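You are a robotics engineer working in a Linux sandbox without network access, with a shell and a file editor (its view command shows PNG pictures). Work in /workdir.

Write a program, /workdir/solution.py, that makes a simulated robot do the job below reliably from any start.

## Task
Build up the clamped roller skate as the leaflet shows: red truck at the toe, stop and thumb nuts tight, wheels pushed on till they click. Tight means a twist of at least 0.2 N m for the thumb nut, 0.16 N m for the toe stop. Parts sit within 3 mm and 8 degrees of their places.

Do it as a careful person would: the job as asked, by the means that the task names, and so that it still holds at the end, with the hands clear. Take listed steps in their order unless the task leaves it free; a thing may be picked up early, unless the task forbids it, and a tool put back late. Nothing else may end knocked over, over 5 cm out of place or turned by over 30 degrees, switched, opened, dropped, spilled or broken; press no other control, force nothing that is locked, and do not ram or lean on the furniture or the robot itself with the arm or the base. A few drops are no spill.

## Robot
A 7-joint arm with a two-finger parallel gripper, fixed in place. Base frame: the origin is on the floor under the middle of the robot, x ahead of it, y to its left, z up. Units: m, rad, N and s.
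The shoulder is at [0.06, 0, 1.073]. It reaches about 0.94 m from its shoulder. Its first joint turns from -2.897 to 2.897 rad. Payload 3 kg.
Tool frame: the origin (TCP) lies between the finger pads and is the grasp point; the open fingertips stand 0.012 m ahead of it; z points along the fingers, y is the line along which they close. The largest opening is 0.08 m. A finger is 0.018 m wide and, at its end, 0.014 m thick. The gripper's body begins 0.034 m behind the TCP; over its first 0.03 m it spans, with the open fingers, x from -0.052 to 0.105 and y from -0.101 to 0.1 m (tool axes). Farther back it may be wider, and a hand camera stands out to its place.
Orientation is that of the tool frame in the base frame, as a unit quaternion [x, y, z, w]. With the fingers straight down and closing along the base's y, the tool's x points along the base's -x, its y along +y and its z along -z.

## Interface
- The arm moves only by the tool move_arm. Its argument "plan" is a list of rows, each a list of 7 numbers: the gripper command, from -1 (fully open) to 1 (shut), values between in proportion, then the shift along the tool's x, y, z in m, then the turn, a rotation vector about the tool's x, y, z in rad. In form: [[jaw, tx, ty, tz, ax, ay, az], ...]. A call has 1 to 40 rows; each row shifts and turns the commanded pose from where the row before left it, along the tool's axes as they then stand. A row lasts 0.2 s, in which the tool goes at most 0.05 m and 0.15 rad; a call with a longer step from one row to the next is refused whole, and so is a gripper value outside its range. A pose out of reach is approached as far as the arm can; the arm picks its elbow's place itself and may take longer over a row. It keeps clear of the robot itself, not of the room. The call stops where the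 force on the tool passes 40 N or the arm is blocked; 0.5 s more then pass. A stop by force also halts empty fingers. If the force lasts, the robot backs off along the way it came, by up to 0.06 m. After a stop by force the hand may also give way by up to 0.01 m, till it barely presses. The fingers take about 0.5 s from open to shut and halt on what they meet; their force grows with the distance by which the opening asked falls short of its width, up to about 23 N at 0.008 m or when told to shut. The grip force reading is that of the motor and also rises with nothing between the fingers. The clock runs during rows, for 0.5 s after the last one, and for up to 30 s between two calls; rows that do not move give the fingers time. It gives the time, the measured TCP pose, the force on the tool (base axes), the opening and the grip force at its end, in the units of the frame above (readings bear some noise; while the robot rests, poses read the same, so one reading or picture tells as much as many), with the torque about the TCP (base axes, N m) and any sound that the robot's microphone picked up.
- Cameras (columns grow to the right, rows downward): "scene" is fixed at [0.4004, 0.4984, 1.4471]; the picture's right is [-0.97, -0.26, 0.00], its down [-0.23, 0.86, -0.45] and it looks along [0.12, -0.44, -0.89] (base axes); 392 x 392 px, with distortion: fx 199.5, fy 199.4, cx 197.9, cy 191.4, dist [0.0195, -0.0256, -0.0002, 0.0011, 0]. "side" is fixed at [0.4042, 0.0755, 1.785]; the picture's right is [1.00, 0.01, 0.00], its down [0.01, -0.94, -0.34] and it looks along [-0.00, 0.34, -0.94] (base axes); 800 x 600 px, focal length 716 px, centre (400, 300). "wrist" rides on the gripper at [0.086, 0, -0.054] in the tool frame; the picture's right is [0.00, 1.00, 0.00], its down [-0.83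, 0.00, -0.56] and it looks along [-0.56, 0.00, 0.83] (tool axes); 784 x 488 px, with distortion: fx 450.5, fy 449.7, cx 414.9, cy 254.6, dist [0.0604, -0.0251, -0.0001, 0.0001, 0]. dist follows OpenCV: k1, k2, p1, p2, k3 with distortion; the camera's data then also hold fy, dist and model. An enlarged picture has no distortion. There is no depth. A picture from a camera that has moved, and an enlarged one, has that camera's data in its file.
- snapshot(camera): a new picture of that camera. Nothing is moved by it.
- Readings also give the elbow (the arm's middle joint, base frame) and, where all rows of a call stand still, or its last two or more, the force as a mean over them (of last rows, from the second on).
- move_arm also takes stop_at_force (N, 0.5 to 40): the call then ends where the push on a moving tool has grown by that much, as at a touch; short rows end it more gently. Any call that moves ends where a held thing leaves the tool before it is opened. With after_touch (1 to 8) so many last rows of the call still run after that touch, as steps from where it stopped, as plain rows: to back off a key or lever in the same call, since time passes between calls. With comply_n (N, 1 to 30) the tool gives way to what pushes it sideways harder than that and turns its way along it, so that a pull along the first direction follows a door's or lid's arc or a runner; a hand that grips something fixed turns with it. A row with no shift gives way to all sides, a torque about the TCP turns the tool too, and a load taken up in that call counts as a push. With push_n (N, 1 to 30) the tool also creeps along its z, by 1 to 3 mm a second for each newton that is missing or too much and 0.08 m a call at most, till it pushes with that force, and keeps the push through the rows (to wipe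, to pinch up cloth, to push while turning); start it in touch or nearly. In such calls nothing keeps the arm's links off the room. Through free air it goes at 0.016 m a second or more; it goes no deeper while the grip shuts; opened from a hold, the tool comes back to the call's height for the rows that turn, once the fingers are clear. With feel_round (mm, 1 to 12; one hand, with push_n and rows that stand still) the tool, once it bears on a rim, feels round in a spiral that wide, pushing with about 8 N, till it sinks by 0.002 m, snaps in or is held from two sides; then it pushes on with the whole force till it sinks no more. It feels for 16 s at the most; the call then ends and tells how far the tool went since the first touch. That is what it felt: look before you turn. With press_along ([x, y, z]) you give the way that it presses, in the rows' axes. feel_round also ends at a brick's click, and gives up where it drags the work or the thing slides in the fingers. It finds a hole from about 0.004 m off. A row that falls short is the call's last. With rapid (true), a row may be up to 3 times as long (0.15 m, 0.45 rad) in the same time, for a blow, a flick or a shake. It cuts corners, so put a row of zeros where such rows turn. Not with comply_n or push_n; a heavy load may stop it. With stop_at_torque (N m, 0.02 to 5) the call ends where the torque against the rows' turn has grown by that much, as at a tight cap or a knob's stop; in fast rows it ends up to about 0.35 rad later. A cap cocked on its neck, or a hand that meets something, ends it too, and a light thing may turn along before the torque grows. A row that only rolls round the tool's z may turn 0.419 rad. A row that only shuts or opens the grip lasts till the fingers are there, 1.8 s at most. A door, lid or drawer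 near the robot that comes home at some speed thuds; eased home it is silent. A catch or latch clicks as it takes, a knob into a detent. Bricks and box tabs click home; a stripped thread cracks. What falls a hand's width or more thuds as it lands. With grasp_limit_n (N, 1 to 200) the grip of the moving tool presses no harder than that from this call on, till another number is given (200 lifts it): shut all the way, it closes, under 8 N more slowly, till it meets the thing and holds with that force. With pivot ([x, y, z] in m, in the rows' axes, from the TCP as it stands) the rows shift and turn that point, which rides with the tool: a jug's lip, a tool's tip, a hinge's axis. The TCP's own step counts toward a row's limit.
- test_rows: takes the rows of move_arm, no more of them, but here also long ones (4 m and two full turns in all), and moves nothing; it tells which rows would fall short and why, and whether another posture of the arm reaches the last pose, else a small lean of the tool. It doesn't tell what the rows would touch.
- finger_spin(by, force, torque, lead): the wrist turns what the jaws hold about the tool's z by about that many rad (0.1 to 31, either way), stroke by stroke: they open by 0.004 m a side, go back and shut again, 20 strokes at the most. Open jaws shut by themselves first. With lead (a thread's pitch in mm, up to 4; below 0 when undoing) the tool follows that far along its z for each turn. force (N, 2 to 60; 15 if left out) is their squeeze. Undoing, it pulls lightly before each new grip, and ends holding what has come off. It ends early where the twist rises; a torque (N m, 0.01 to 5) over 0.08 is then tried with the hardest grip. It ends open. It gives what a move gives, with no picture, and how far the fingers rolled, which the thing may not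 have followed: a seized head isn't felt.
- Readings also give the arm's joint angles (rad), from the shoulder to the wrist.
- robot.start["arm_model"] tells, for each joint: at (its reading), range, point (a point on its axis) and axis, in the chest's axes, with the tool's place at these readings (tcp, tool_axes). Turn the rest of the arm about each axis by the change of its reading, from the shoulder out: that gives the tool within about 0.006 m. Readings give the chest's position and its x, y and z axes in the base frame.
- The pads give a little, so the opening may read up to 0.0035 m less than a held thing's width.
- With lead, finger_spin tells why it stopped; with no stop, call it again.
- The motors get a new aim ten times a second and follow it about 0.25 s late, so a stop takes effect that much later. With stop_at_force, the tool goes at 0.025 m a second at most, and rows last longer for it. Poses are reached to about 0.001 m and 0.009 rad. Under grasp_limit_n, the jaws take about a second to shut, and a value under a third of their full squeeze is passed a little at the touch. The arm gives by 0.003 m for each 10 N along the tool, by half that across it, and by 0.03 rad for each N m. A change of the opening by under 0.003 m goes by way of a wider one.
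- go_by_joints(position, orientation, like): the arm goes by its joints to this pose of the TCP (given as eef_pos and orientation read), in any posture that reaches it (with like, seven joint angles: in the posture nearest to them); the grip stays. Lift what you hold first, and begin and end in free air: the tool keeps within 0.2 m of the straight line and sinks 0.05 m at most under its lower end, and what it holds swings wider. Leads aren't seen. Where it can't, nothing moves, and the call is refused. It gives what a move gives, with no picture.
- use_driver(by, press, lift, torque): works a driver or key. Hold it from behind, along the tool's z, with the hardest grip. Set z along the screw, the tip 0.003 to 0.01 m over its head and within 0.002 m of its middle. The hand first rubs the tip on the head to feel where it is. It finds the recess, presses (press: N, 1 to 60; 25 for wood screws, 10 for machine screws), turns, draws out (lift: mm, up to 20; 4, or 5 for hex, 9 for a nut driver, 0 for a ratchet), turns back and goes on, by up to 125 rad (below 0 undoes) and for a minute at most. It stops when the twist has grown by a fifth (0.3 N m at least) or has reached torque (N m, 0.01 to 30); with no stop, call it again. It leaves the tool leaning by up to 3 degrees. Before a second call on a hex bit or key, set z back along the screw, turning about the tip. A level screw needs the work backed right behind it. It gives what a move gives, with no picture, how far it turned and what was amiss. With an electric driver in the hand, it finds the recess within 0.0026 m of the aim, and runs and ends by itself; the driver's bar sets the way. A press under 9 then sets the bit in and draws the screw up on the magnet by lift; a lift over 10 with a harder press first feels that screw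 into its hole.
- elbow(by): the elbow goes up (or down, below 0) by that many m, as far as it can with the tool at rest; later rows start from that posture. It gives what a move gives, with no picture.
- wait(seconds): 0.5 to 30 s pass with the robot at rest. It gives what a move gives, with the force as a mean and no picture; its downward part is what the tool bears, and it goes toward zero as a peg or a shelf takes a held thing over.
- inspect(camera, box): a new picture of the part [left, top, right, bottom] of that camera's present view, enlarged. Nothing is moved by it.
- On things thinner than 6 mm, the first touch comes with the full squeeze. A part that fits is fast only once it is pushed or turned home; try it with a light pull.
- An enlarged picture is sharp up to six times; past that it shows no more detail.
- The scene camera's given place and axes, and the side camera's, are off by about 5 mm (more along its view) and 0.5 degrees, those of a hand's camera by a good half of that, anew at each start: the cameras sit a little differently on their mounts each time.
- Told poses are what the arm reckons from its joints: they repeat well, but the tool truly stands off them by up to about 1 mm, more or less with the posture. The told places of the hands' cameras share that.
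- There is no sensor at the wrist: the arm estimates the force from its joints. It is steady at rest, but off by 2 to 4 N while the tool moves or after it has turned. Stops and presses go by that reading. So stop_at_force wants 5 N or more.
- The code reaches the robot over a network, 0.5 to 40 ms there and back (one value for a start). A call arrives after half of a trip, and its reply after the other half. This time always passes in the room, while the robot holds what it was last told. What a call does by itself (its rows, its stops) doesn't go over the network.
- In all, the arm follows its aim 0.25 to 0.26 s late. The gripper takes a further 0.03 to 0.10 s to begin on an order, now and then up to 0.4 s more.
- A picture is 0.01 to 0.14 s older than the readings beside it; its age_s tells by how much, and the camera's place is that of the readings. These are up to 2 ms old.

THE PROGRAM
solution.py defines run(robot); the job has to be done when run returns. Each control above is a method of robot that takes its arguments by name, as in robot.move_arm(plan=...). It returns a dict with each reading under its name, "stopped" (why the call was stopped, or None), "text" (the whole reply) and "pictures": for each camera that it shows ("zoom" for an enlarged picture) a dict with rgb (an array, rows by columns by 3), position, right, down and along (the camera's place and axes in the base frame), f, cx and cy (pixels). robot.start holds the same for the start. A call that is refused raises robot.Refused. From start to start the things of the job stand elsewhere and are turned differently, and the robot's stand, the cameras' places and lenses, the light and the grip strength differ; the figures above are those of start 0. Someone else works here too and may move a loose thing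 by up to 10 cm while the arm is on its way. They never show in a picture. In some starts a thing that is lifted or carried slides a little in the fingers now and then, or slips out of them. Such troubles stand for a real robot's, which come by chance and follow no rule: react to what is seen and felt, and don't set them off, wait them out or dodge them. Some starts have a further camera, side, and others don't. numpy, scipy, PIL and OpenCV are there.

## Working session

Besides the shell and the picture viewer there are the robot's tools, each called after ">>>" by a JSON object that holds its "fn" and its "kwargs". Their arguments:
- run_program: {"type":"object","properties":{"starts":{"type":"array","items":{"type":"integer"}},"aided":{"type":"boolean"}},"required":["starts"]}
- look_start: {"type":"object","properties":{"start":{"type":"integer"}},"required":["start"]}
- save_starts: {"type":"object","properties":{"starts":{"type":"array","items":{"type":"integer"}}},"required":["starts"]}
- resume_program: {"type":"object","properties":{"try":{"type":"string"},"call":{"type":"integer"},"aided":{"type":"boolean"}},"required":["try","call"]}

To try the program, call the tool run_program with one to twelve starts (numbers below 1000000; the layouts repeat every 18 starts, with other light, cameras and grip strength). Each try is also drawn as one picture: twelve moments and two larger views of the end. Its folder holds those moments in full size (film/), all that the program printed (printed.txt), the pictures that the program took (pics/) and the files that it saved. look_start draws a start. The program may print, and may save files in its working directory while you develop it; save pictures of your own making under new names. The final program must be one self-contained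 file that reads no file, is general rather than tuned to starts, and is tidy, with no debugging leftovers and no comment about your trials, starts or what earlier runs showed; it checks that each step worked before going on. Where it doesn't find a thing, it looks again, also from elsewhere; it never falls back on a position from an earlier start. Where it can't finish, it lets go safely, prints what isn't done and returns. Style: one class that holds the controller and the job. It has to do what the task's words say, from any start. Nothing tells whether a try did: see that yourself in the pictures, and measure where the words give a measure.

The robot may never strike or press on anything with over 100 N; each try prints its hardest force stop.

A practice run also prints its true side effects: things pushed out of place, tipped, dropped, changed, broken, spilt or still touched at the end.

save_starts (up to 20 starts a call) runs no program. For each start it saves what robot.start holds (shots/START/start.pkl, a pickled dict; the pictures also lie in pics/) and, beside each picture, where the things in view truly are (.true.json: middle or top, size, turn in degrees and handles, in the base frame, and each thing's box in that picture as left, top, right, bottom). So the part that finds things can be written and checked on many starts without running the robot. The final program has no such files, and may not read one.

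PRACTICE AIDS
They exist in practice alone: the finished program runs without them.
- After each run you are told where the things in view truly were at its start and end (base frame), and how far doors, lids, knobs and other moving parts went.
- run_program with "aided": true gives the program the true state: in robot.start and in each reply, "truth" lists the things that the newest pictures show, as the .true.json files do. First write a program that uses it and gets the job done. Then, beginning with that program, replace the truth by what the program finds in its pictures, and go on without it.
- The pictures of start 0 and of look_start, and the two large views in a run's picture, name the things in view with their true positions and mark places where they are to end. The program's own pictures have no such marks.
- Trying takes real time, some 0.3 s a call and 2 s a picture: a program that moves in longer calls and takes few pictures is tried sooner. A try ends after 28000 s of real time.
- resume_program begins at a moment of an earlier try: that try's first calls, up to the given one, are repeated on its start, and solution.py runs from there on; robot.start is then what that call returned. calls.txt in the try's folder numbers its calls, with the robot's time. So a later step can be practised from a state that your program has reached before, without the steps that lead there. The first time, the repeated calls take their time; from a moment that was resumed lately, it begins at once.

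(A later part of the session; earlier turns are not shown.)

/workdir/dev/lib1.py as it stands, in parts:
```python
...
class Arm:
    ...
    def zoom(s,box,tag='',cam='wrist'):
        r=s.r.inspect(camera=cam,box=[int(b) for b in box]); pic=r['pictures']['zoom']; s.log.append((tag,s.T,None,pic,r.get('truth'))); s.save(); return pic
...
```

>>> {"fn": "run_program", "kwargs": {"starts": [12606,12607,12608,12609,12610,12611,12612,12613,12614,12615,12616,12617]}}

```text
start 12606: the program ran to its end; ended at 1788 s after 682 calls; force stops 0; side effects: none; picture: runs/040_start12606/film.png
truly, at the start (base frame, m): cushion washer middle [0.64, 0.042, 0.76], turned -75.0 degrees; blue barrel cushion middle [0.743, 0.187, 0.754], turned -38.0 degrees; silver skate truck middle [0.699, 0.116, 0.771], turned -75.0 degrees; yellow cone cushion middle [0.526, -0.026, 0.751], turned -75.0 degrees; cushion washer middle [0.625, 0.095, 0.76], turned -75.0 degrees; cushion washer middle [0.673, -0.279, 0.76], turned -95.0 degrees; blue barrel cushion middle [0.576, -0.502, 0.746], turned 15.0 degrees; red skate truck middle [0.744, -0.341, 0.771], turned -95.0 degrees; yellow cone cushion middle [0.79, -0.168, 0.746], turned 92.0 degrees; cushion washer middle [0.668, -0.334, 0.76], turned -95.0 degrees; thumb nut middle [0.576, 0.138, 0.756], turned -110.0 degrees; skate wheel middle [0.474, 0.095, 0.776], turned 15.0 degrees; skate wheel middle [0.495, 0.018, 0.776], turned 15.0 degrees; thumb nut middle [0.686, -0.515, 0.748], turned 130.0 degrees; skate wheel middle [0.526, -0.281, 0.776], turned -5.0 degrees; skate wheel middle [0.519, -0.36, 0.776], turned -5.0 degrees
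truly, at the end (base frame, m): cushion washer middle [0.566, -0.128, 0.882], turned -69.0 degrees; blue barrel cushion middle [0.66, -0.127, 0.89], turned -40.0 degrees; silver skate truck middle [0.55, -0.128, 0.9], turned 89.0 degrees; yellow cone cushion middle [0.566, -0.128, 0.909], turned -33.0 degrees; cushion washer middle [0.567, -0.128, 0.918], turned -115.0 degrees; cushion washer middle [0.66, -0.127, 0.882], turned -82.0 degrees; blue barrel cushion middle [0.566, -0.128, 0.89], turned 11.0 degrees; red skate truck middle [0.676, -0.128, 0.9], turned -91.0 degrees; yellow cone cushion middle [0.66, -0.127, 0.909], turned 72.0 degrees; cushion washer middle [0.66, -0.127, 0.918], turned -168.0 degrees; thumb nut middle [0.66, -0.128, 0.928], turned 169.0 degrees; skate wheel middle [0.54, -0.072, 0.914], turned -1.0 degrees; skate wheel middle [0.689, -0.073, 0.914], turned -1.0 degrees; thumb nut middle [0.566, -0.128, 0.928], turned 114.0 degrees; skate wheel middle [0.686, -0.184, 0.914], turned 179.0 degrees; skate wheel middle [0.538, -0.183, 0.914], turned -1.0 degrees
toe stop: the way to the toe stop is blocked
The skate is built up.

start 12607: the program ran to its end; ended at 1578 s after 639 calls; force stops 0; side effects: none; picture: runs/040_start12607/film.png
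truly, at the start (base frame, m): cushion washer middle [0.651, 0.145, 0.76], turned -84.0 degrees; blue barrel cushion middle [0.791, -0.047, 0.746], turned 105.0 degrees; silver skate truck middle [0.777, 0.169, 0.762], turned -175.0 degrees; yellow cone cushion middle [0.453, 0.075, 0.746], turned -174.0 degrees; cushion washer middle [0.645, 0.199, 0.76], turned -84.0 degrees; cushion washer middle [0.631, -0.195, 0.76], turned -84.0 degrees; blue barrel cushion middle [0.437, -0.135, 0.746], turned 73.0 degrees; red skate truck middle [0.712, -0.242, 0.771], turned -84.0 degrees; yellow cone cushion middle [0.575, -0.114, 0.746], turned 69.0 degrees; cushion washer middle [0.636, -0.249, 0.76], turned -84.0 degrees; thumb nut middle [0.531, 0.282, 0.751], turned -59.0 degrees; skate wheel middle [0.495, 0.224, 0.776], turned 6.0 degrees; skate wheel middle [0.504, 0.144, 0.776], turned 6.0 degrees; thumb nut middle [0.556, -0.303, 0.756], turned -48.0 degrees; skate wheel middle [0.487, -0.225, 0.776], turned 6.0 degrees; skate wheel middle [0.495, -0.304, 0.776], turned 6.0 degrees
truly, at the end (base frame, m): cushion washer middle [0.566, -0.028, 0.882], turned -86.0 degrees; blue barrel cushion middle [0.66, -0.028, 0.89], turned 101.0 degrees; silver skate truck middle [0.55, -0.028, 0.9], turned 90.0 degrees; yellow cone cushion middle [0.567, -0.028, 0.909], turned 114.0 degrees; cushion washer middle [0.567, -0.028, 0.918], turned -60.0 degrees; cushion washer middle [0.66, -0.028, 0.882], turned -90.0 degrees; blue barrel cushion middle [0.566, -0.028, 0.89], turned 67.0 degrees; red skate truck middle [0.677, -0.028, 0.9], turned -92.0 degrees; yellow cone cushion middle [0.659, -0.028, 0.909], turned -8.0 degrees; cushion washer middle [0.659, -0.028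, 0.918], turned -147.0 degrees; thumb nut middle [0.566, -0.028, 0.928], turned -91.0 degrees; skate wheel middle [0.539, 0.028, 0.914], turned 0.0 degrees; skate wheel middle [0.69, 0.027, 0.914], turned -2.0 degrees; thumb nut middle [0.66, -0.028, 0.928], turned -67.0 degrees; skate wheel middle [0.685, -0.084, 0.914], turned 178.0 degrees; skate wheel middle [0.538, -0.083, 0.914], turned -1.0 degrees
The skate is built up.

start 12608: the program ran to its end; ended at 1568 s after 644 calls; force stops 0; side effects: none; picture: runs/040_start12608/film.png
truly, at the start (base frame, m): cushion washer middle [0.216, 0.594, 0.76], turned -52.0 degrees; blue barrel cushion middle [-0.006, 0.607, 0.751], turned -144.0 degrees; silver skate truck middle [0.296, 0.695, 0.762], turned 14.0 degrees; yellow cone cushion middle [0.39, 0.434, 0.746], turned 8.0 degrees; cushion washer middle [0.182, 0.637, 0.76], turned -52.0 degrees; cushion washer middle [0.436, 0.396, 0.76], turned -45.0 degrees; blue barrel cushion middle [0.511, 0.496, 0.754], turned -62.0 degrees; red skate truck middle [0.528, 0.411, 0.771], turned -45.0 degrees; yellow cone cushion middle [0.629, 0.453, 0.746], turned 92.0 degrees; cushion washer middle [0.474, 0.357, 0.76], turned -45.0 degrees; thumb nut middle [0.091, 0.655, 0.756], turned 60.0 degrees; skate wheel middle [0.042, 0.579, 0.776], turned 38.0 degrees; skate wheel middle [0.091, 0.516, 0.776], turned 38.0 degrees; thumb nut middle [0.585, 0.242, 0.748], turned 118.0 degrees; skate wheel middle [0.343, 0.282, 0.776], turned 45.0 degrees; skate wheel middle [0.399, 0.225, 0.776], turned 45.0 degrees
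truly, at the end (base frame, m): cushion washer middle [0.345, 0.518, 0.882], turned -55.0 degrees; blue barrel cushion middle [0.279, 0.451, 0.89], turned -153.0 degrees; silver skate truck middle [0.267, 0.44, 0.9], turned 133.0 degrees; yellow cone cushion middle [0.344, 0.518, 0.909], turned 79.0 degrees; cushion washer middle [0.345, 0.517, 0.918], turned -118.0 degrees; cushion washer middle [0.279, 0.451, 0.882], turned -36.0 degrees; blue barrel cushion middle [0.344, 0.518, 0.89], turned -93.0 degrees; red skate truck middle [0.357, 0.53, 0.9], turned -46.0 degrees; yellow cone cushion middle [0.279, 0.451, 0.909], turned 35.0 degrees; cushion washer middle [0.279, 0.451, 0.918], turned -49.0 degrees; thumb nut middle [0.345, 0.518, 0.928], turned 33.0 degrees; skate wheel middle [0.221, 0.472, 0.914], turned 44.0 degrees; skate wheel middle [0.326, 0.577, 0.914], turned 44.0 degrees; thumb nut middle [0.279, 0.451, 0.928], turned 103.0 degrees; skate wheel middle [0.403, 0.497, 0.914], turned -136.0 degrees; skate wheel middle [0.297, 0.392, 0.914], turned -137.0 degrees
The skate is built up.

start 12609: the program ran to its end; ended at 1738 s after 735 calls; force stops 0; side effects: none; picture: runs/040_start12609/film.png
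truly, at the start (base frame, m): cushion washer middle [0.506, 0.396, 0.76], turned -45.0 degrees; blue barrel cushion middle [0.312, 0.459, 0.746], turned 92.0 degrees; silver skate truck middle [0.683, 0.471, 0.754], turned 123.0 degrees; yellow cone cushion middle [0.446, 0.363, 0.754], turned -90.0 degrees; cushion washer middle [0.467, 0.435, 0.76], turned -45.0 degrees; cushion washer middle [0.694, 0.175, 0.76], turned -49.0 degrees; blue barrel cushion middle [0.559, 0.328, 0.754], turned 161.0 degrees; red skate truck middle [0.714, 0.248, 0.757], turned -81.0 degrees; yellow cone cushion middle [0.818, 0.109, 0.754], turned -164.0 degrees; cushion washer middle [0.73, 0.133, 0.76], turned -49.0 degrees; thumb nut middle [0.351, 0.428, 0.756], turned -169.0 degrees; skate wheel middle [0.336, 0.36, 0.776], turned 45.0 degrees; skate wheel middle [0.392, 0.303, 0.776], turned 45.0 degrees; thumb nut middle [0.831, 0.001, 0.748], turned -81.0 degrees; skate wheel middle [0.594, 0.067, 0.776], turned 41.0 degrees; skate wheel middle [0.647, 0.007, 0.776], turned 41.0 degrees
truly, at the end (base frame, m): cushion washer middle [0.562, 0.239, 0.882], turned -43.0 degrees; blue barrel cushion middle [0.561, 0.239, 0.89], turned 112.0 degrees; silver skate truck middle [0.55, 0.227, 0.9], turned 134.0 degrees; yellow cone cushion middle [0.627, 0.305, 0.909], turned -89.0 degrees; cushion washer middle [0.562, 0.239, 0.918], turned -54.0 degrees; cushion washer middle [0.628, 0.305, 0.882], turned -44.0 degrees; blue barrel cushion middle [0.628, 0.306, 0.89], turned 147.0 degrees; red skate truck middle [0.64, 0.317, 0.9], turned -46.0 degrees; yellow cone cushion middle [0.562, 0.239, 0.909], turned 175.0 degrees; cushion washer middle [0.627, 0.305, 0.918],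 turned -110.0 degrees; thumb nut middle [0.628, 0.305, 0.928], turned 167.0 degrees; skate wheel middle [0.504, 0.26, 0.914], turned 44.0 degrees; skate wheel middle [0.609, 0.365, 0.914], turned 44.0 degrees; thumb nut middle [0.561, 0.239, 0.928], turned -100.0 degrees; skate wheel middle [0.686, 0.285, 0.914], turned -136.0 degrees; skate wheel middle [0.58, 0.18, 0.914], turned 43.0 degrees
silver truck at the heel: the silver truck is not in its place
The skate is built up.

start 12610: the program ran to its end; ended at 1697 s after 701 calls; force stops 0; side effects: none; picture: runs/040_start12610/film.png
truly, at the start (base frame, m): cushion washer middle [0.463, 0.416, 0.76], turned -49.0 degrees; blue barrel cushion middle [0.391, 0.494, 0.754], turned -73.0 degrees; silver skate truck middle [0.535, 0.469, 0.762], turned -64.0 degrees; yellow cone cushion middle [0.49, 0.329, 0.746], turned 178.0 degrees; cushion washer middle [0.427, 0.458, 0.76], turned -49.0 degrees; cushion washer middle [0.732, 0.147, 0.76], turned -41.0 degrees; blue barrel cushion middle [0.773, -0.001, 0.754], turned 151.0 degrees; red skate truck middle [0.774, 0.312, 0.754], turned -81.0 degrees; yellow cone cushion middle [0.456, 0.278, 0.746], turned -128.0 degrees; cushion washer middle [0.773, 0.111, 0.76], turned -41.0 degrees; thumb nut middle [0.359, 0.463, 0.756], turned 141.0 degrees; skate wheel middle [0.291, 0.392, 0.776], turned 41.0 degrees; skate wheel middle [0.343, 0.332, 0.776], turned 41.0 degrees; thumb nut middle [0.734, 0.075, 0.756], turned -126.0 degrees; skate wheel middle [0.647, 0.027, 0.776], turned 49.0 degrees; skate wheel middle [0.707, -0.026, 0.776], turned 49.0 degrees
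truly, at the end (base frame, m): cushion washer middle [0.561, 0.238, 0.882], turned -46.0 degrees; blue barrel cushion middle [0.628, 0.305, 0.89], turned -71.0 degrees; silver skate truck middle [0.55, 0.227, 0.9], turned 134.0 degrees; yellow cone cushion middle [0.627, 0.305, 0.909], turned 118.0 degrees; cushion washer middle [0.562, 0.239, 0.918], turned -43.0 degrees; cushion washer middle [0.628, 0.306, 0.882], turned -71.0 degrees; blue barrel cushion middle [0.561, 0.239, 0.89], turned 153.0 degrees; red skate truck middle [0.64, 0.317, 0.9], turned -46.0 degrees; yellow cone cushion middle [0.562, 0.239, 0.909], turned 168.0 degrees; cushion washer middle [0.627, 0.305, 0.918], turned -103.0 degrees; thumb nut middle [0.561, 0.239, 0.928], turned 126.0 degrees; skate wheel middle [0.503, 0.26, 0.914], turned -136.0 degrees; skate wheel middle [0.609, 0.365, 0.914], turned 44.0 degrees; thumb nut middle [0.628, 0.305, 0.928], turned -154.0 degrees; skate wheel middle [0.686, 0.285, 0.914], turned 44.0 degrees; skate wheel middle [0.58, 0.18, 0.914], turned -136.0 degrees
thumb nut at the heel: the thumb nut is no longer where it was
The skate is built up.

start 12611: the program ran to its end; ended at 1667 s after 707 calls; force stops 0; side effects: none; picture: runs/040_start12611/film.png
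truly, at the start (base frame, m): cushion washer middle [0.668, 0.119, 0.76], turned -87.0 degrees; blue barrel cushion middle [0.537, -0.152, 0.75], turned -74.0 degrees; silver skate truck middle [0.74, 0.056, 0.754], turned -130.0 degrees; yellow cone cushion middle [0.555, 0.038, 0.746], turned -178.0 degrees; cushion washer middle [0.665, 0.174, 0.76], turned -87.0 degrees; cushion washer middle [0.638, -0.228, 0.76], turned -90.0 degrees; blue barrel cushion middle [0.704, -0.327, 0.754], turned -113.0 degrees; red skate truck middle [0.729, -0.161, 0.754], turned -89.0 degrees; yellow cone cushion middle [0.517, -0.394, 0.746], turned 19.0 degrees; cushion washer middle [0.638, -0.283, 0.76], turned -90.0 degrees; thumb nut middle [0.614, 0.186, 0.756], turned -159.0 degrees; skate wheel middle [0.518, 0.207, 0.776], turned 3.0 degrees; skate wheel middle [0.521, 0.127, 0.776], turned 3.0 degrees; thumb nut middle [0.562, -0.45, 0.748], turned 78.0 degrees; skate wheel middle [0.492, -0.243, 0.776], turned 0.0 degrees; skate wheel middle [0.492, -0.323, 0.776], turned 0.0 degrees
truly, at the end (base frame, m): cushion washer middle [0.659, -0.077, 0.918], turned -152.0 degrees; blue barrel cushion middle [0.66, -0.078, 0.89], turned -78.0 degrees; silver skate truck middle [0.55, -0.078, 0.9], turned 88.0 degrees; yellow cone cushion middle [0.66, -0.077, 0.909], turned -145.0 degrees; cushion washer middle [0.567, -0.078, 0.918], turned -91.0 degrees; cushion washer middle [0.66, -0.077, 0.882], turned -88.0 degrees; blue barrel cushion middle [0.566, -0.078, 0.89], turned -107.0 degrees; red skate truck middle [0.676, -0.077, 0.9], turned -92.0 degrees; yellow cone cushion middle [0.567, -0.078, 0.909], turned -46.0 degrees; cushion washer middle [0.566,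 -0.078, 0.882], turned -67.0 degrees; thumb nut middle [0.66, -0.078, 0.928], turned 180.0 degrees; skate wheel middle [0.541, -0.022, 0.914], turned -2.0 degrees; skate wheel middle [0.689, -0.022, 0.914], turned -2.0 degrees; thumb nut middle [0.566, -0.078, 0.928], turned 54.0 degrees; skate wheel middle [0.686, -0.133, 0.914], turned -2.0 degrees; skate wheel middle [0.537, -0.133, 0.914], turned -2.0 degrees
yellow cushion at the toe: the yellow cushion is no longer where it was
The skate is built up.

start 12612: the program ran to its end; ended at 1708 s after 719 calls; force stops 0; side effects: none; picture: runs/040_start12612/film.png
truly, at the start (base frame, m): cushion washer middle [0.122, 0.466, 0.76], turned -1.0 degrees; blue barrel cushion middle [0.153, 0.58, 0.754], turned 172.0 degrees; silver skate truck middle [0.069, 0.543, 0.771], turned -1.0 degrees; yellow cone cushion middle [0.175, 0.513, 0.746], turned -19.0 degrees; cushion washer middle [0.067, 0.467, 0.76], turned -1.0 degrees; cushion washer middle [0.407, 0.477, 0.76], turned 2.0 degrees; blue barrel cushion middle [0.641, 0.404, 0.746], turned 157.0 degrees; red skate truck middle [0.448, 0.637, 0.757], turned 167.0 degrees; yellow cone cushion middle [0.213, 0.416, 0.754], turned -144.0 degrees; cushion washer middle [0.462, 0.479, 0.76], turned 2.0 degrees; thumb nut middle [-0.009, 0.427, 0.756], turned 48.0 degrees; skate wheel middle [0.025, 0.322, 0.776], turned 89.0 degrees; skate wheel middle [0.105, 0.32, 0.776], turned 89.0 degrees; thumb nut middle [0.544, 0.403, 0.756], turned -104.0 degrees; skate wheel middle [0.428, 0.331, 0.776], turned 92.0 degrees; skate wheel middle [0.508, 0.335, 0.776], turned 92.0 degrees
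truly, at the end (base frame, m): cushion washer middle [0.278, 0.416, 0.882], turned 0.0 degrees; blue barrel cushion middle [0.278, 0.51, 0.89], turned 161.0 degrees; silver skate truck middle [0.278, 0.399, 0.9], turned 179.0 degrees; yellow cone cushion middle [0.278, 0.416, 0.909], turned 40.0 degrees; cushion washer middle [0.278, 0.417, 0.918], turned 36.0 degrees; cushion washer middle [0.278, 0.51, 0.882], turned 20.0 degrees; blue barrel cushion middle [0.278, 0.415, 0.89], turned 157.0 degrees; red skate truck middle [0.278, 0.526, 0.9], turned 0.0 degrees; yellow cone cushion middle [0.278, 0.509, 0.909], turned 137.0 degrees; cushion washer middle [0.278, 0.509, 0.918], turned 61.0 degrees; thumb nut middle [0.278, 0.416, 0.928], turned 32.0 degrees; skate wheel middle [0.223, 0.39, 0.914], turned -91.0 degrees; skate wheel middle [0.223, 0.538, 0.914], turned -90.0 degrees; thumb nut middle [0.278, 0.51, 0.928], turned -132.0 degrees; skate wheel middle [0.334, 0.537, 0.914], turned 90.0 degrees; skate wheel middle [0.333, 0.387, 0.914], turned -91.0 degrees
blue cushion at the toe: the held thing left the tool; the commanded pose is now the measured one
The skate is built up.

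start 12613: the program ran to its end; ended at 1573 s after 646 calls; force stops 0; side effects: none; picture: runs/040_start12613/film.png
truly, at the start (base frame, m): cushion washer middle [0.331, 0.555, 0.76], turned -40.0 degrees; blue barrel cushion middle [0.217, 0.563, 0.754], turned 174.0 degrees; silver skate truck middle [0.338, 0.649, 0.771], turned -40.0 degrees; yellow cone cushion middle [0.106, 0.623, 0.746], turned 33.0 degrees; cushion washer middle [0.289, 0.59, 0.76], turned -40.0 degrees; cushion washer middle [0.491, 0.323, 0.76], turned -45.0 degrees; blue barrel cushion middle [0.673, 0.302, 0.752], turned 19.0 degrees; red skate truck middle [0.625, 0.398, 0.757], turned 90.0 degrees; yellow cone cushion middle [0.508, 0.369, 0.754], turned 12.0 degrees; cushion washer middle [0.53, 0.284, 0.76], turned -45.0 degrees; thumb nut middle [0.187, 0.598, 0.756], turned 127.0 degrees; skate wheel middle [0.164, 0.504, 0.776], turned 50.0 degrees; skate wheel middle [0.226, 0.453, 0.776], turned 50.0 degrees; thumb nut middle [0.578, 0.175, 0.748], turned 61.0 degrees; skate wheel middle [0.398, 0.208, 0.776], turned 45.0 degrees; skate wheel middle [0.455, 0.152, 0.776], turned 45.0 degrees
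truly, at the end (base frame, m): cushion washer middle [0.416, 0.447, 0.882], turned -30.0 degrees; blue barrel cushion middle [0.416, 0.447, 0.89], turned -180.0 degrees; silver skate truck middle [0.338, 0.369, 0.9], turned 133.0 degrees; yellow cone cushion middle [0.35, 0.38, 0.909], turned 70.0 degrees; cushion washer middle [0.415, 0.447, 0.918], turned 15.0 degrees; cushion washer middle [0.349, 0.38, 0.882], turned -25.0 degrees; blue barrel cushion middle [0.35, 0.38, 0.89], turned 15.0 degrees; red skate truck middle [0.427, 0.459, 0.9], turned -47.0 degrees; yellow cone cushion middle [0.415, 0.447, 0.909], turned 19.0 degrees; cushion washer middle [0.35, 0.381, 0.918], turned -32.0 degrees; thumb nut middle [0.416, 0.447, 0.928], turned 105.0 degrees; skate wheel middle [0.292, 0.402, 0.914], turned 43.0 degrees; skate wheel middle [0.397, 0.507, 0.914], turned 44.0 degrees; thumb nut middle [0.349, 0.38, 0.928], turned 40.0 degrees; skate wheel middle [0.473, 0.426, 0.914], turned 43.0 degrees; skate wheel middle [0.368, 0.321, 0.914], turned 43.0 degrees
The skate is built up.

start 12614: the program ran to its end; ended at 1597 s after 689 calls; force stops 0; side effects: none; picture: runs/040_start12614/film.png
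truly, at the start (base frame, m): cushion washer middle [0.654, 0.063, 0.76], turned -87.0 degrees; blue barrel cushion middle [0.771, -0.165, 0.746], turned -171.0 degrees; silver skate truck middle [0.767, 0.003, 0.754], turned -175.0 degrees; yellow cone cushion middle [0.429, -0.05, 0.746], turned -49.0 degrees; cushion washer middle [0.652, 0.118, 0.76], turned -87.0 degrees; cushion washer middle [0.629, -0.273, 0.76], turned -90.0 degrees; blue barrel cushion middle [0.431, -0.169, 0.746], turned 98.0 degrees; red skate truck middle [0.705, -0.328, 0.771], turned -90.0 degrees; yellow cone cushion middle [0.779, -0.45, 0.746], turned 84.0 degrees; cushion washer middle [0.629, -0.328, 0.76], turned -90.0 degrees; thumb nut middle [0.585, 0.171, 0.756], turned -87.0 degrees; skate wheel middle [0.504, 0.152, 0.776], turned 3.0 degrees; skate wheel middle [0.508, 0.073, 0.776], turned 3.0 degrees; thumb nut middle [0.484, -0.487, 0.748], turned -91.0 degrees; skate wheel middle [0.483, -0.288, 0.776], turned 0.0 degrees; skate wheel middle [0.483, -0.368, 0.776], turned 0.0 degrees
truly, at the end (base frame, m): cushion washer middle [0.66, -0.127, 0.918], turned -145.0 degrees; blue barrel cushion middle [0.66, -0.127, 0.89], turned -172.0 degrees; silver skate truck middle [0.55, -0.128, 0.9], turned 89.0 degrees; yellow cone cushion middle [0.659, -0.127, 0.909], turned 18.0 degrees; cushion washer middle [0.567, -0.128, 0.918], turned -90.0 degrees; cushion washer middle [0.66, -0.127, 0.882], turned -90.0 degrees; blue barrel cushion middle [0.566, -0.128, 0.89], turned 104.0 degrees; red skate truck middle [0.676, -0.128, 0.9], turned -91.0 degrees; yellow cone cushion middle [0.567, -0.128, 0.909], turned 99.0 degrees; cushion washer middle [0.566, -0.128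, 0.882], turned -87.0 degrees; thumb nut middle [0.66, -0.128, 0.928], turned -115.0 degrees; skate wheel middle [0.539, -0.072, 0.914], turned -1.0 degrees; skate wheel middle [0.689, -0.073, 0.914], turned 179.0 degrees; thumb nut middle [0.566, -0.128, 0.928], turned -114.0 degrees; skate wheel middle [0.686, -0.184, 0.914], turned -2.0 degrees; skate wheel middle [0.538, -0.183, 0.914], turned -179.0 degrees
yellow cushion at the heel: the yellow cushion is no longer where it was
The skate is built up.

start 12615: the program ran to its end; ended at 1651 s after 704 calls; force stops 0; side effects: none; picture: runs/040_start12615/film.png
truly, at the start (base frame, m): cushion washer middle [0.585, 0.206, 0.76], turned -42.0 degrees; blue barrel cushion middle [0.386, 0.267, 0.746], turned 63.0 degrees; silver skate truck middle [0.744, 0.239, 0.754], turned 127.0 degrees; yellow cone cushion middle [0.807, 0.176, 0.746], turned 114.0 degrees; cushion washer middle [0.545, 0.243, 0.76], turned -42.0 degrees; cushion washer middle [0.773, -0.031, 0.76], turned -48.0 degrees; blue barrel cushion middle [0.491, 0.015, 0.746], turned -55.0 degrees; red skate truck middle [0.867, -0.021, 0.771], turned -48.0 degrees; yellow cone cushion middle [0.83, 0.132, 0.746], turned -170.0 degrees; cushion washer middle [0.81, -0.072, 0.76], turned -48.0 degrees; thumb nut middle [0.48, 0.249, 0.756], turned -36.0 degrees; skate wheel middle [0.417, 0.161, 0.776], turned 48.0 degrees; skate wheel middle [0.476, 0.108, 0.776], turned 48.0 degrees; thumb nut middle [0.861, -0.224, 0.748], turned -55.0 degrees; skate wheel middle [0.675, -0.14, 0.776], turned 42.0 degrees; skate wheel middle [0.729, -0.2, 0.776], turned 42.0 degrees
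truly, at the end (base frame, m): cushion washer middle [0.632, 0.026, 0.882], turned -34.0 degrees; blue barrel cushion middle [0.633, 0.026, 0.89], turned 62.0 degrees; silver skate truck middle [0.621, 0.015, 0.9], turned 133.0 degrees; yellow cone cushion middle [0.698, 0.093, 0.909], turned 93.0 degrees; cushion washer middle [0.633, 0.027, 0.918], turned -35.0 degrees; cushion washer middle [0.698, 0.093, 0.882], turned -42.0 degrees; blue barrel cushion middle [0.699, 0.093, 0.89], turned -72.0 degrees; red skate truck middle [0.71, 0.105, 0.9], turned -46.0 degrees; yellow cone cushion middle [0.633, 0.027, 0.909], turned -133.0 degrees; cushion washer middle [0.698, 0.093, 0.918], turned -94.0 degrees; thumb nut middle [0.699, 0.093, 0.928], turned -53.0 degrees; skate wheel middle [0.575, 0.048, 0.914], turned 43.0 degrees; skate wheel middle [0.68, 0.152, 0.914], turned 44.0 degrees; thumb nut middle [0.632, 0.027, 0.928], turned -79.0 degrees; skate wheel middle [0.756, 0.072, 0.914], turned 44.0 degrees; skate wheel middle [0.65, -0.033, 0.914], turned -137.0 degrees
thumb nut at the heel: the thumb nut is no longer where it was
The skate is built up.

start 12616: the program ran to its end; ended at 1779 s after 749 calls; force stops 0; side effects: none; picture: runs/040_start12616/film.png
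truly, at the start (base frame, m): cushion washer middle [0.577, 0.396, 0.76], turned -45.0 degrees; blue barrel cushion middle [0.688, 0.49, 0.752], turned -173.0 degrees; silver skate truck middle [0.592, 0.489, 0.771], turned -45.0 degrees; yellow cone cushion middle [0.283, 0.435, 0.746], turned 107.0 degrees; cushion washer middle [0.538, 0.435, 0.76], turned -45.0 degrees; cushion washer middle [0.765, 0.176, 0.76], turned -45.0 degrees; blue barrel cushion middle [0.599, 0.321, 0.746], turned -174.0 degrees; red skate truck middle [0.858, 0.19, 0.771], turned -45.0 degrees; yellow cone cushion middle [0.802, 0.37, 0.746], turned -75.0 degrees; cushion washer middle [0.803, 0.137, 0.76], turned -45.0 degrees; thumb nut middle [0.525, 0.599, 0.748], turned 179.0 degrees; skate wheel middle [0.406, 0.36, 0.776], turned 45.0 degrees; skate wheel middle [0.463, 0.303, 0.776], turned 45.0 degrees; thumb nut middle [0.821, -0.026, 0.748], turned -84.0 degrees; skate wheel middle [0.671, 0.063, 0.776], turned 45.0 degrees; skate wheel middle [0.727, 0.006, 0.776], turned 45.0 degrees
truly, at the end (base frame, m): cushion washer middle [0.632, 0.239, 0.882], turned -37.0 degrees; blue barrel cushion middle [0.632, 0.239, 0.89], turned -166.0 degrees; silver skate truck middle [0.621, 0.227, 0.9], turned 134.0 degrees; yellow cone cushion middle [0.633, 0.239, 0.909], turned 157.0 degrees; cushion washer middle [0.633, 0.239, 0.918], turned -36.0 degrees; cushion washer middle [0.699, 0.306, 0.882], turned -40.0 degrees; blue barrel cushion middle [0.698, 0.306, 0.89], turned -175.0 degrees; red skate truck middle [0.71, 0.317, 0.9], turned -47.0 degrees; yellow cone cushion middle [0.698, 0.305, 0.909], turned -36.0 degrees; cushion washer middle [0.698, 0.305, 0.918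], turned -89.0 degrees; thumb nut middle [0.699, 0.305, 0.928], turned 159.0 degrees; skate wheel middle [0.575, 0.26, 0.914], turned -137.0 degrees; skate wheel middle [0.68, 0.365, 0.914], turned -137.0 degrees; thumb nut middle [0.632, 0.239, 0.928], turned -99.0 degrees; skate wheel middle [0.756, 0.284, 0.914], turned -137.0 degrees; skate wheel middle [0.651, 0.179, 0.914], turned 43.0 degrees
blue cushion at the toe: no grip on the blue cushion was found
The skate is built up.

start 12617: the program ran to its end; ended at 1643 s after 653 calls; force stops 0; side effects: none; picture: runs/040_start12617/film.png
truly, at the start (base frame, m): cushion washer middle [0.24, 0.465, 0.76], turned -3.0 degrees; blue barrel cushion middle [0.448, 0.464, 0.752], turned -117.0 degrees; silver skate truck middle [0.259, 0.538, 0.762], turned 176.0 degrees; yellow cone cushion middle [0.321, 0.389, 0.754], turned -112.0 degrees; cushion washer middle [0.185, 0.467, 0.76], turned -3.0 degrees; cushion washer middle [0.528, 0.488, 0.76], turned 0.0 degrees; blue barrel cushion middle [0.312, 0.297, 0.746], turned -75.0 degrees; red skate truck middle [0.447, 0.618, 0.754], turned -140.0 degrees; yellow cone cushion middle [0.422, 0.293, 0.746], turned -122.0 degrees; cushion washer middle [0.583, 0.488, 0.76], turned 0.0 degrees; thumb nut middle [0.049, 0.323, 0.748], turned -172.0 degrees; skate wheel middle [0.137, 0.323, 0.776], turned 87.0 degrees; skate wheel middle [0.217, 0.319, 0.776], turned 87.0 degrees; thumb nut middle [0.678, 0.392, 0.751], turned -80.0 degrees; skate wheel middle [0.543, 0.342, 0.776], turned 90.0 degrees; skate wheel middle [0.623, 0.342, 0.776], turned 90.0 degrees
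truly, at the end (base frame, m): cushion washer middle [0.378, 0.51, 0.882], turned -3.0 degrees; blue barrel cushion middle [0.378, 0.51, 0.89], turned -128.0 degrees; silver skate truck middle [0.378, 0.4, 0.9], turned 178.0 degrees; yellow cone cushion middle [0.378, 0.51, 0.909], turned -103.0 degrees; cushion washer middle [0.378, 0.509, 0.918], turned -76.0 degrees; cushion washer middle [0.378, 0.416, 0.882], turned 0.0 degrees; blue barrel cushion middle [0.378, 0.416, 0.89], turned -73.0 degrees; red skate truck middle [0.378, 0.527, 0.9], turned -1.0 degrees; yellow cone cushion middle [0.378, 0.417, 0.909], turned 148.0 degrees; cushion washer middle [0.378, 0.417, 0.918], turned 3.0 degrees; thumb nut middle [0.378, 0.416, 0.928], turned 169.0 degrees; skate wheel middle [0.323, 0.391, 0.914], turned -92.0 degrees; skate wheel middle [0.323, 0.539, 0.914], turned -91.0 degrees; thumb nut middle [0.378, 0.51, 0.928], turned -98.0 degrees; skate wheel middle [0.434, 0.536, 0.914], turned 88.0 degrees; skate wheel middle [0.433, 0.387, 0.914], turned 88.0 degrees
The skate is built up.
```

```bash
cd /workdir && cmp solution.py dev/clean_v3.py && echo same && python3 - <<'P'
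import cv2,numpy as np,glob,json
a=[];b=[]
for d in sorted(glob.glob('/workdir/runs/040_*')):
    zs=sorted(glob.glob(d+'/pics/*zoom.png'),key=lambda f:int(f.split('/')[-1].split('_')[0]))[-40:]
    best=None
    for f in zs:
        im=cv2.imread(f); i=im.astype(int); teal=((i[...,0]>i[...,2]+25)&(i[...,1]>i[...,2]+25)); orange=((i[...,2]>i[...,1]*1.7)&(i[...,2]>120)&(i[...,1]>i[...,0]*1.4))
        s=min(teal.mean()*2,orange.mean())-teal[[0,-1]].mean()-teal[:,[0,-1]].mean()
        if best is None or s>best[0]: best=(s,im)
    im=cv2.resize(best[1],(400,250),interpolation=cv2.INTER_AREA); cv2.putText(im,d[-5:],(5,20),0,.7,(0,255,0),2); a.append(im)
    f=cv2.imread(d+'/film.png')[600:1000,120:520]; cv2.putText(f,d[-5:],(5,20),0,.7,(0,255,0),2); b.append(f)
cv2.imwrite('dev/tmp.png',np.vstack([np.hstack(a[k:k+4]) for k in (0,4,8)]))
cv2.imwrite('dev/tmp2.png',np.vstack([np.hstack(b[k:k+4]) for k in (0,4,8)]))
P
```

```text
same
```

View /workdir/dev/tmp.png

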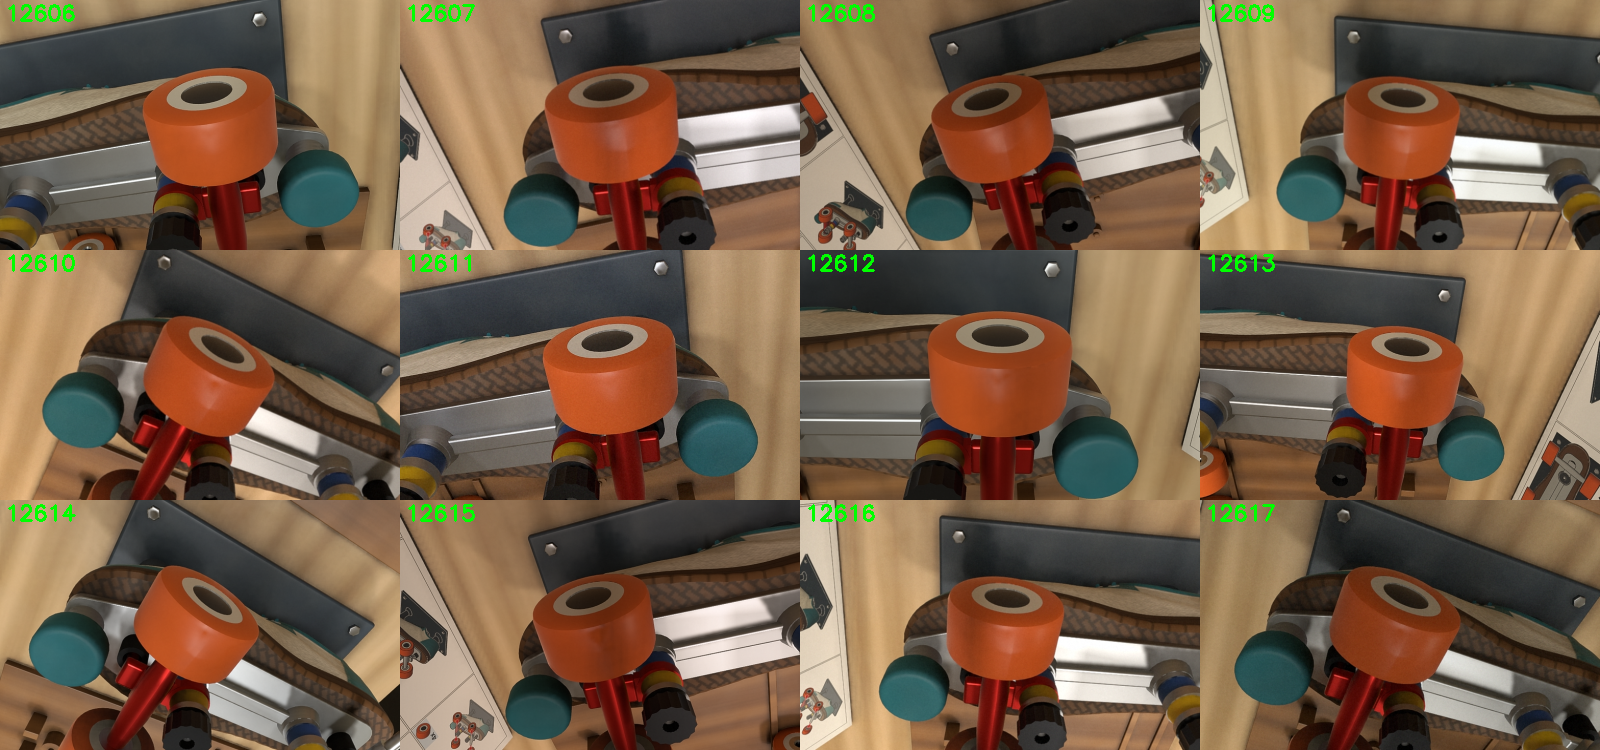

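View /workdir/dev/tmp2.png

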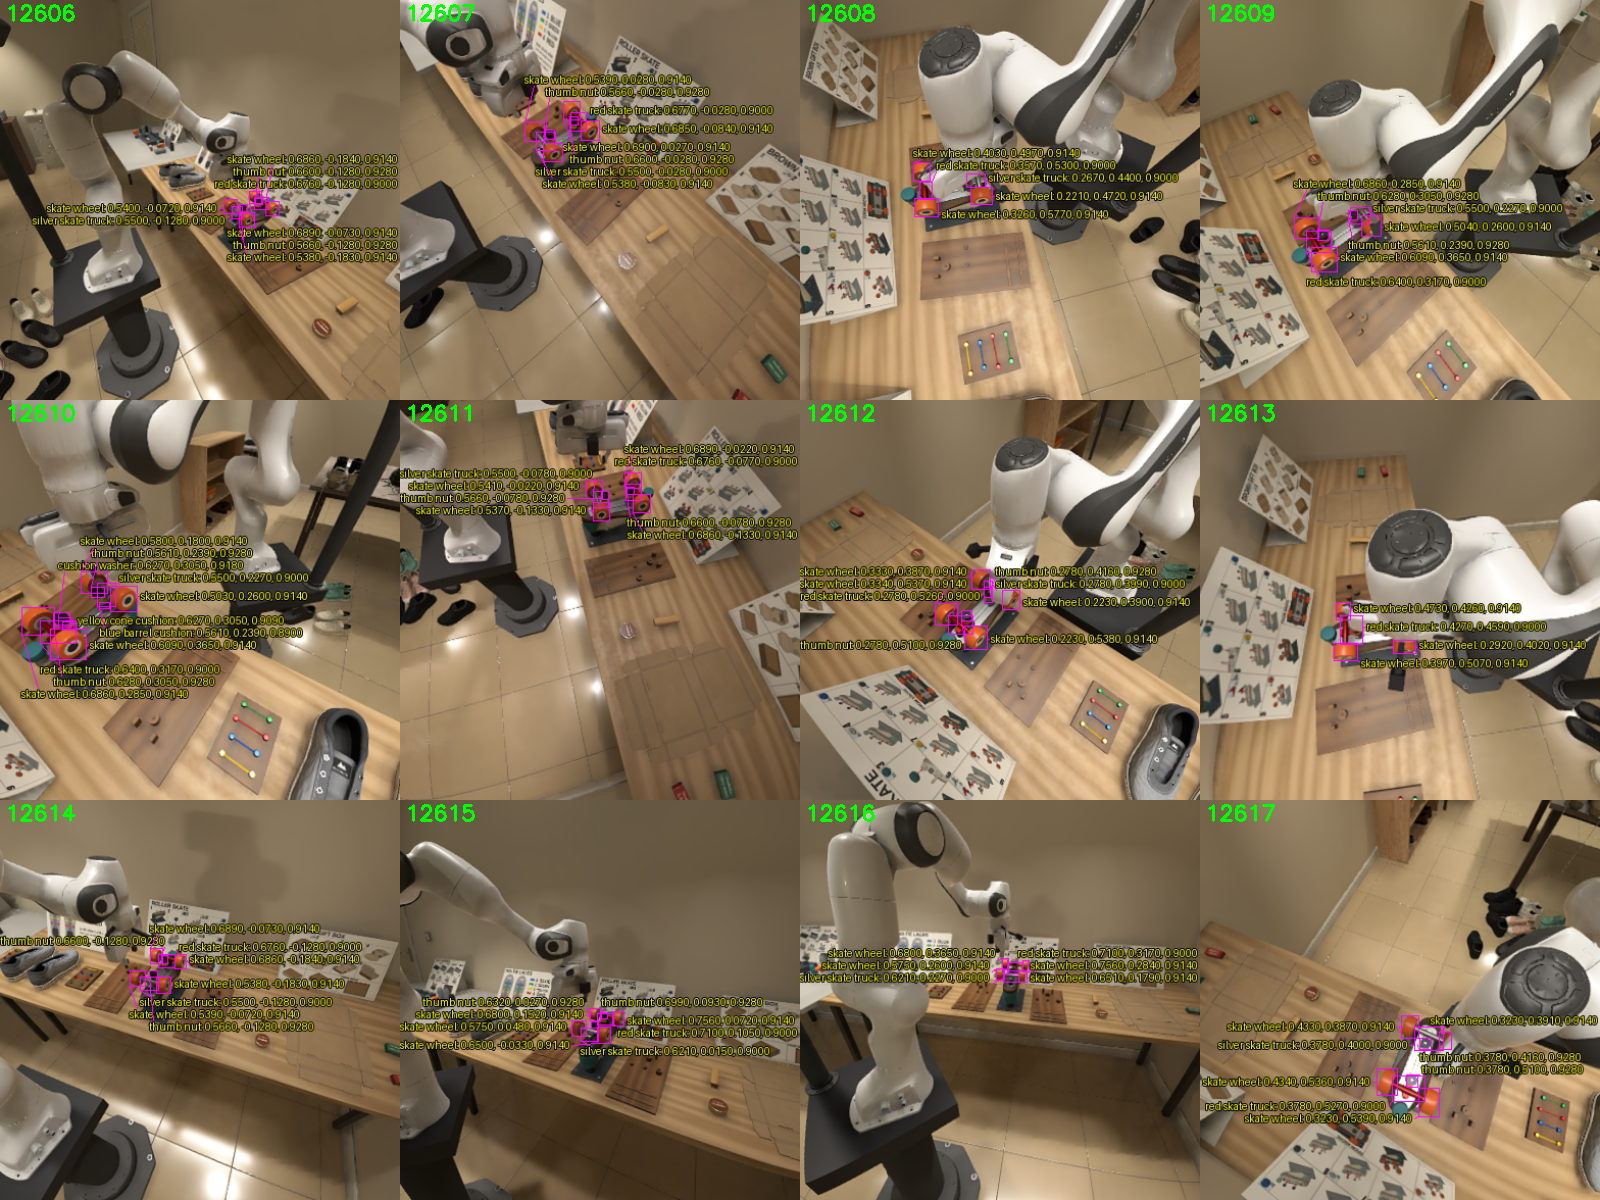

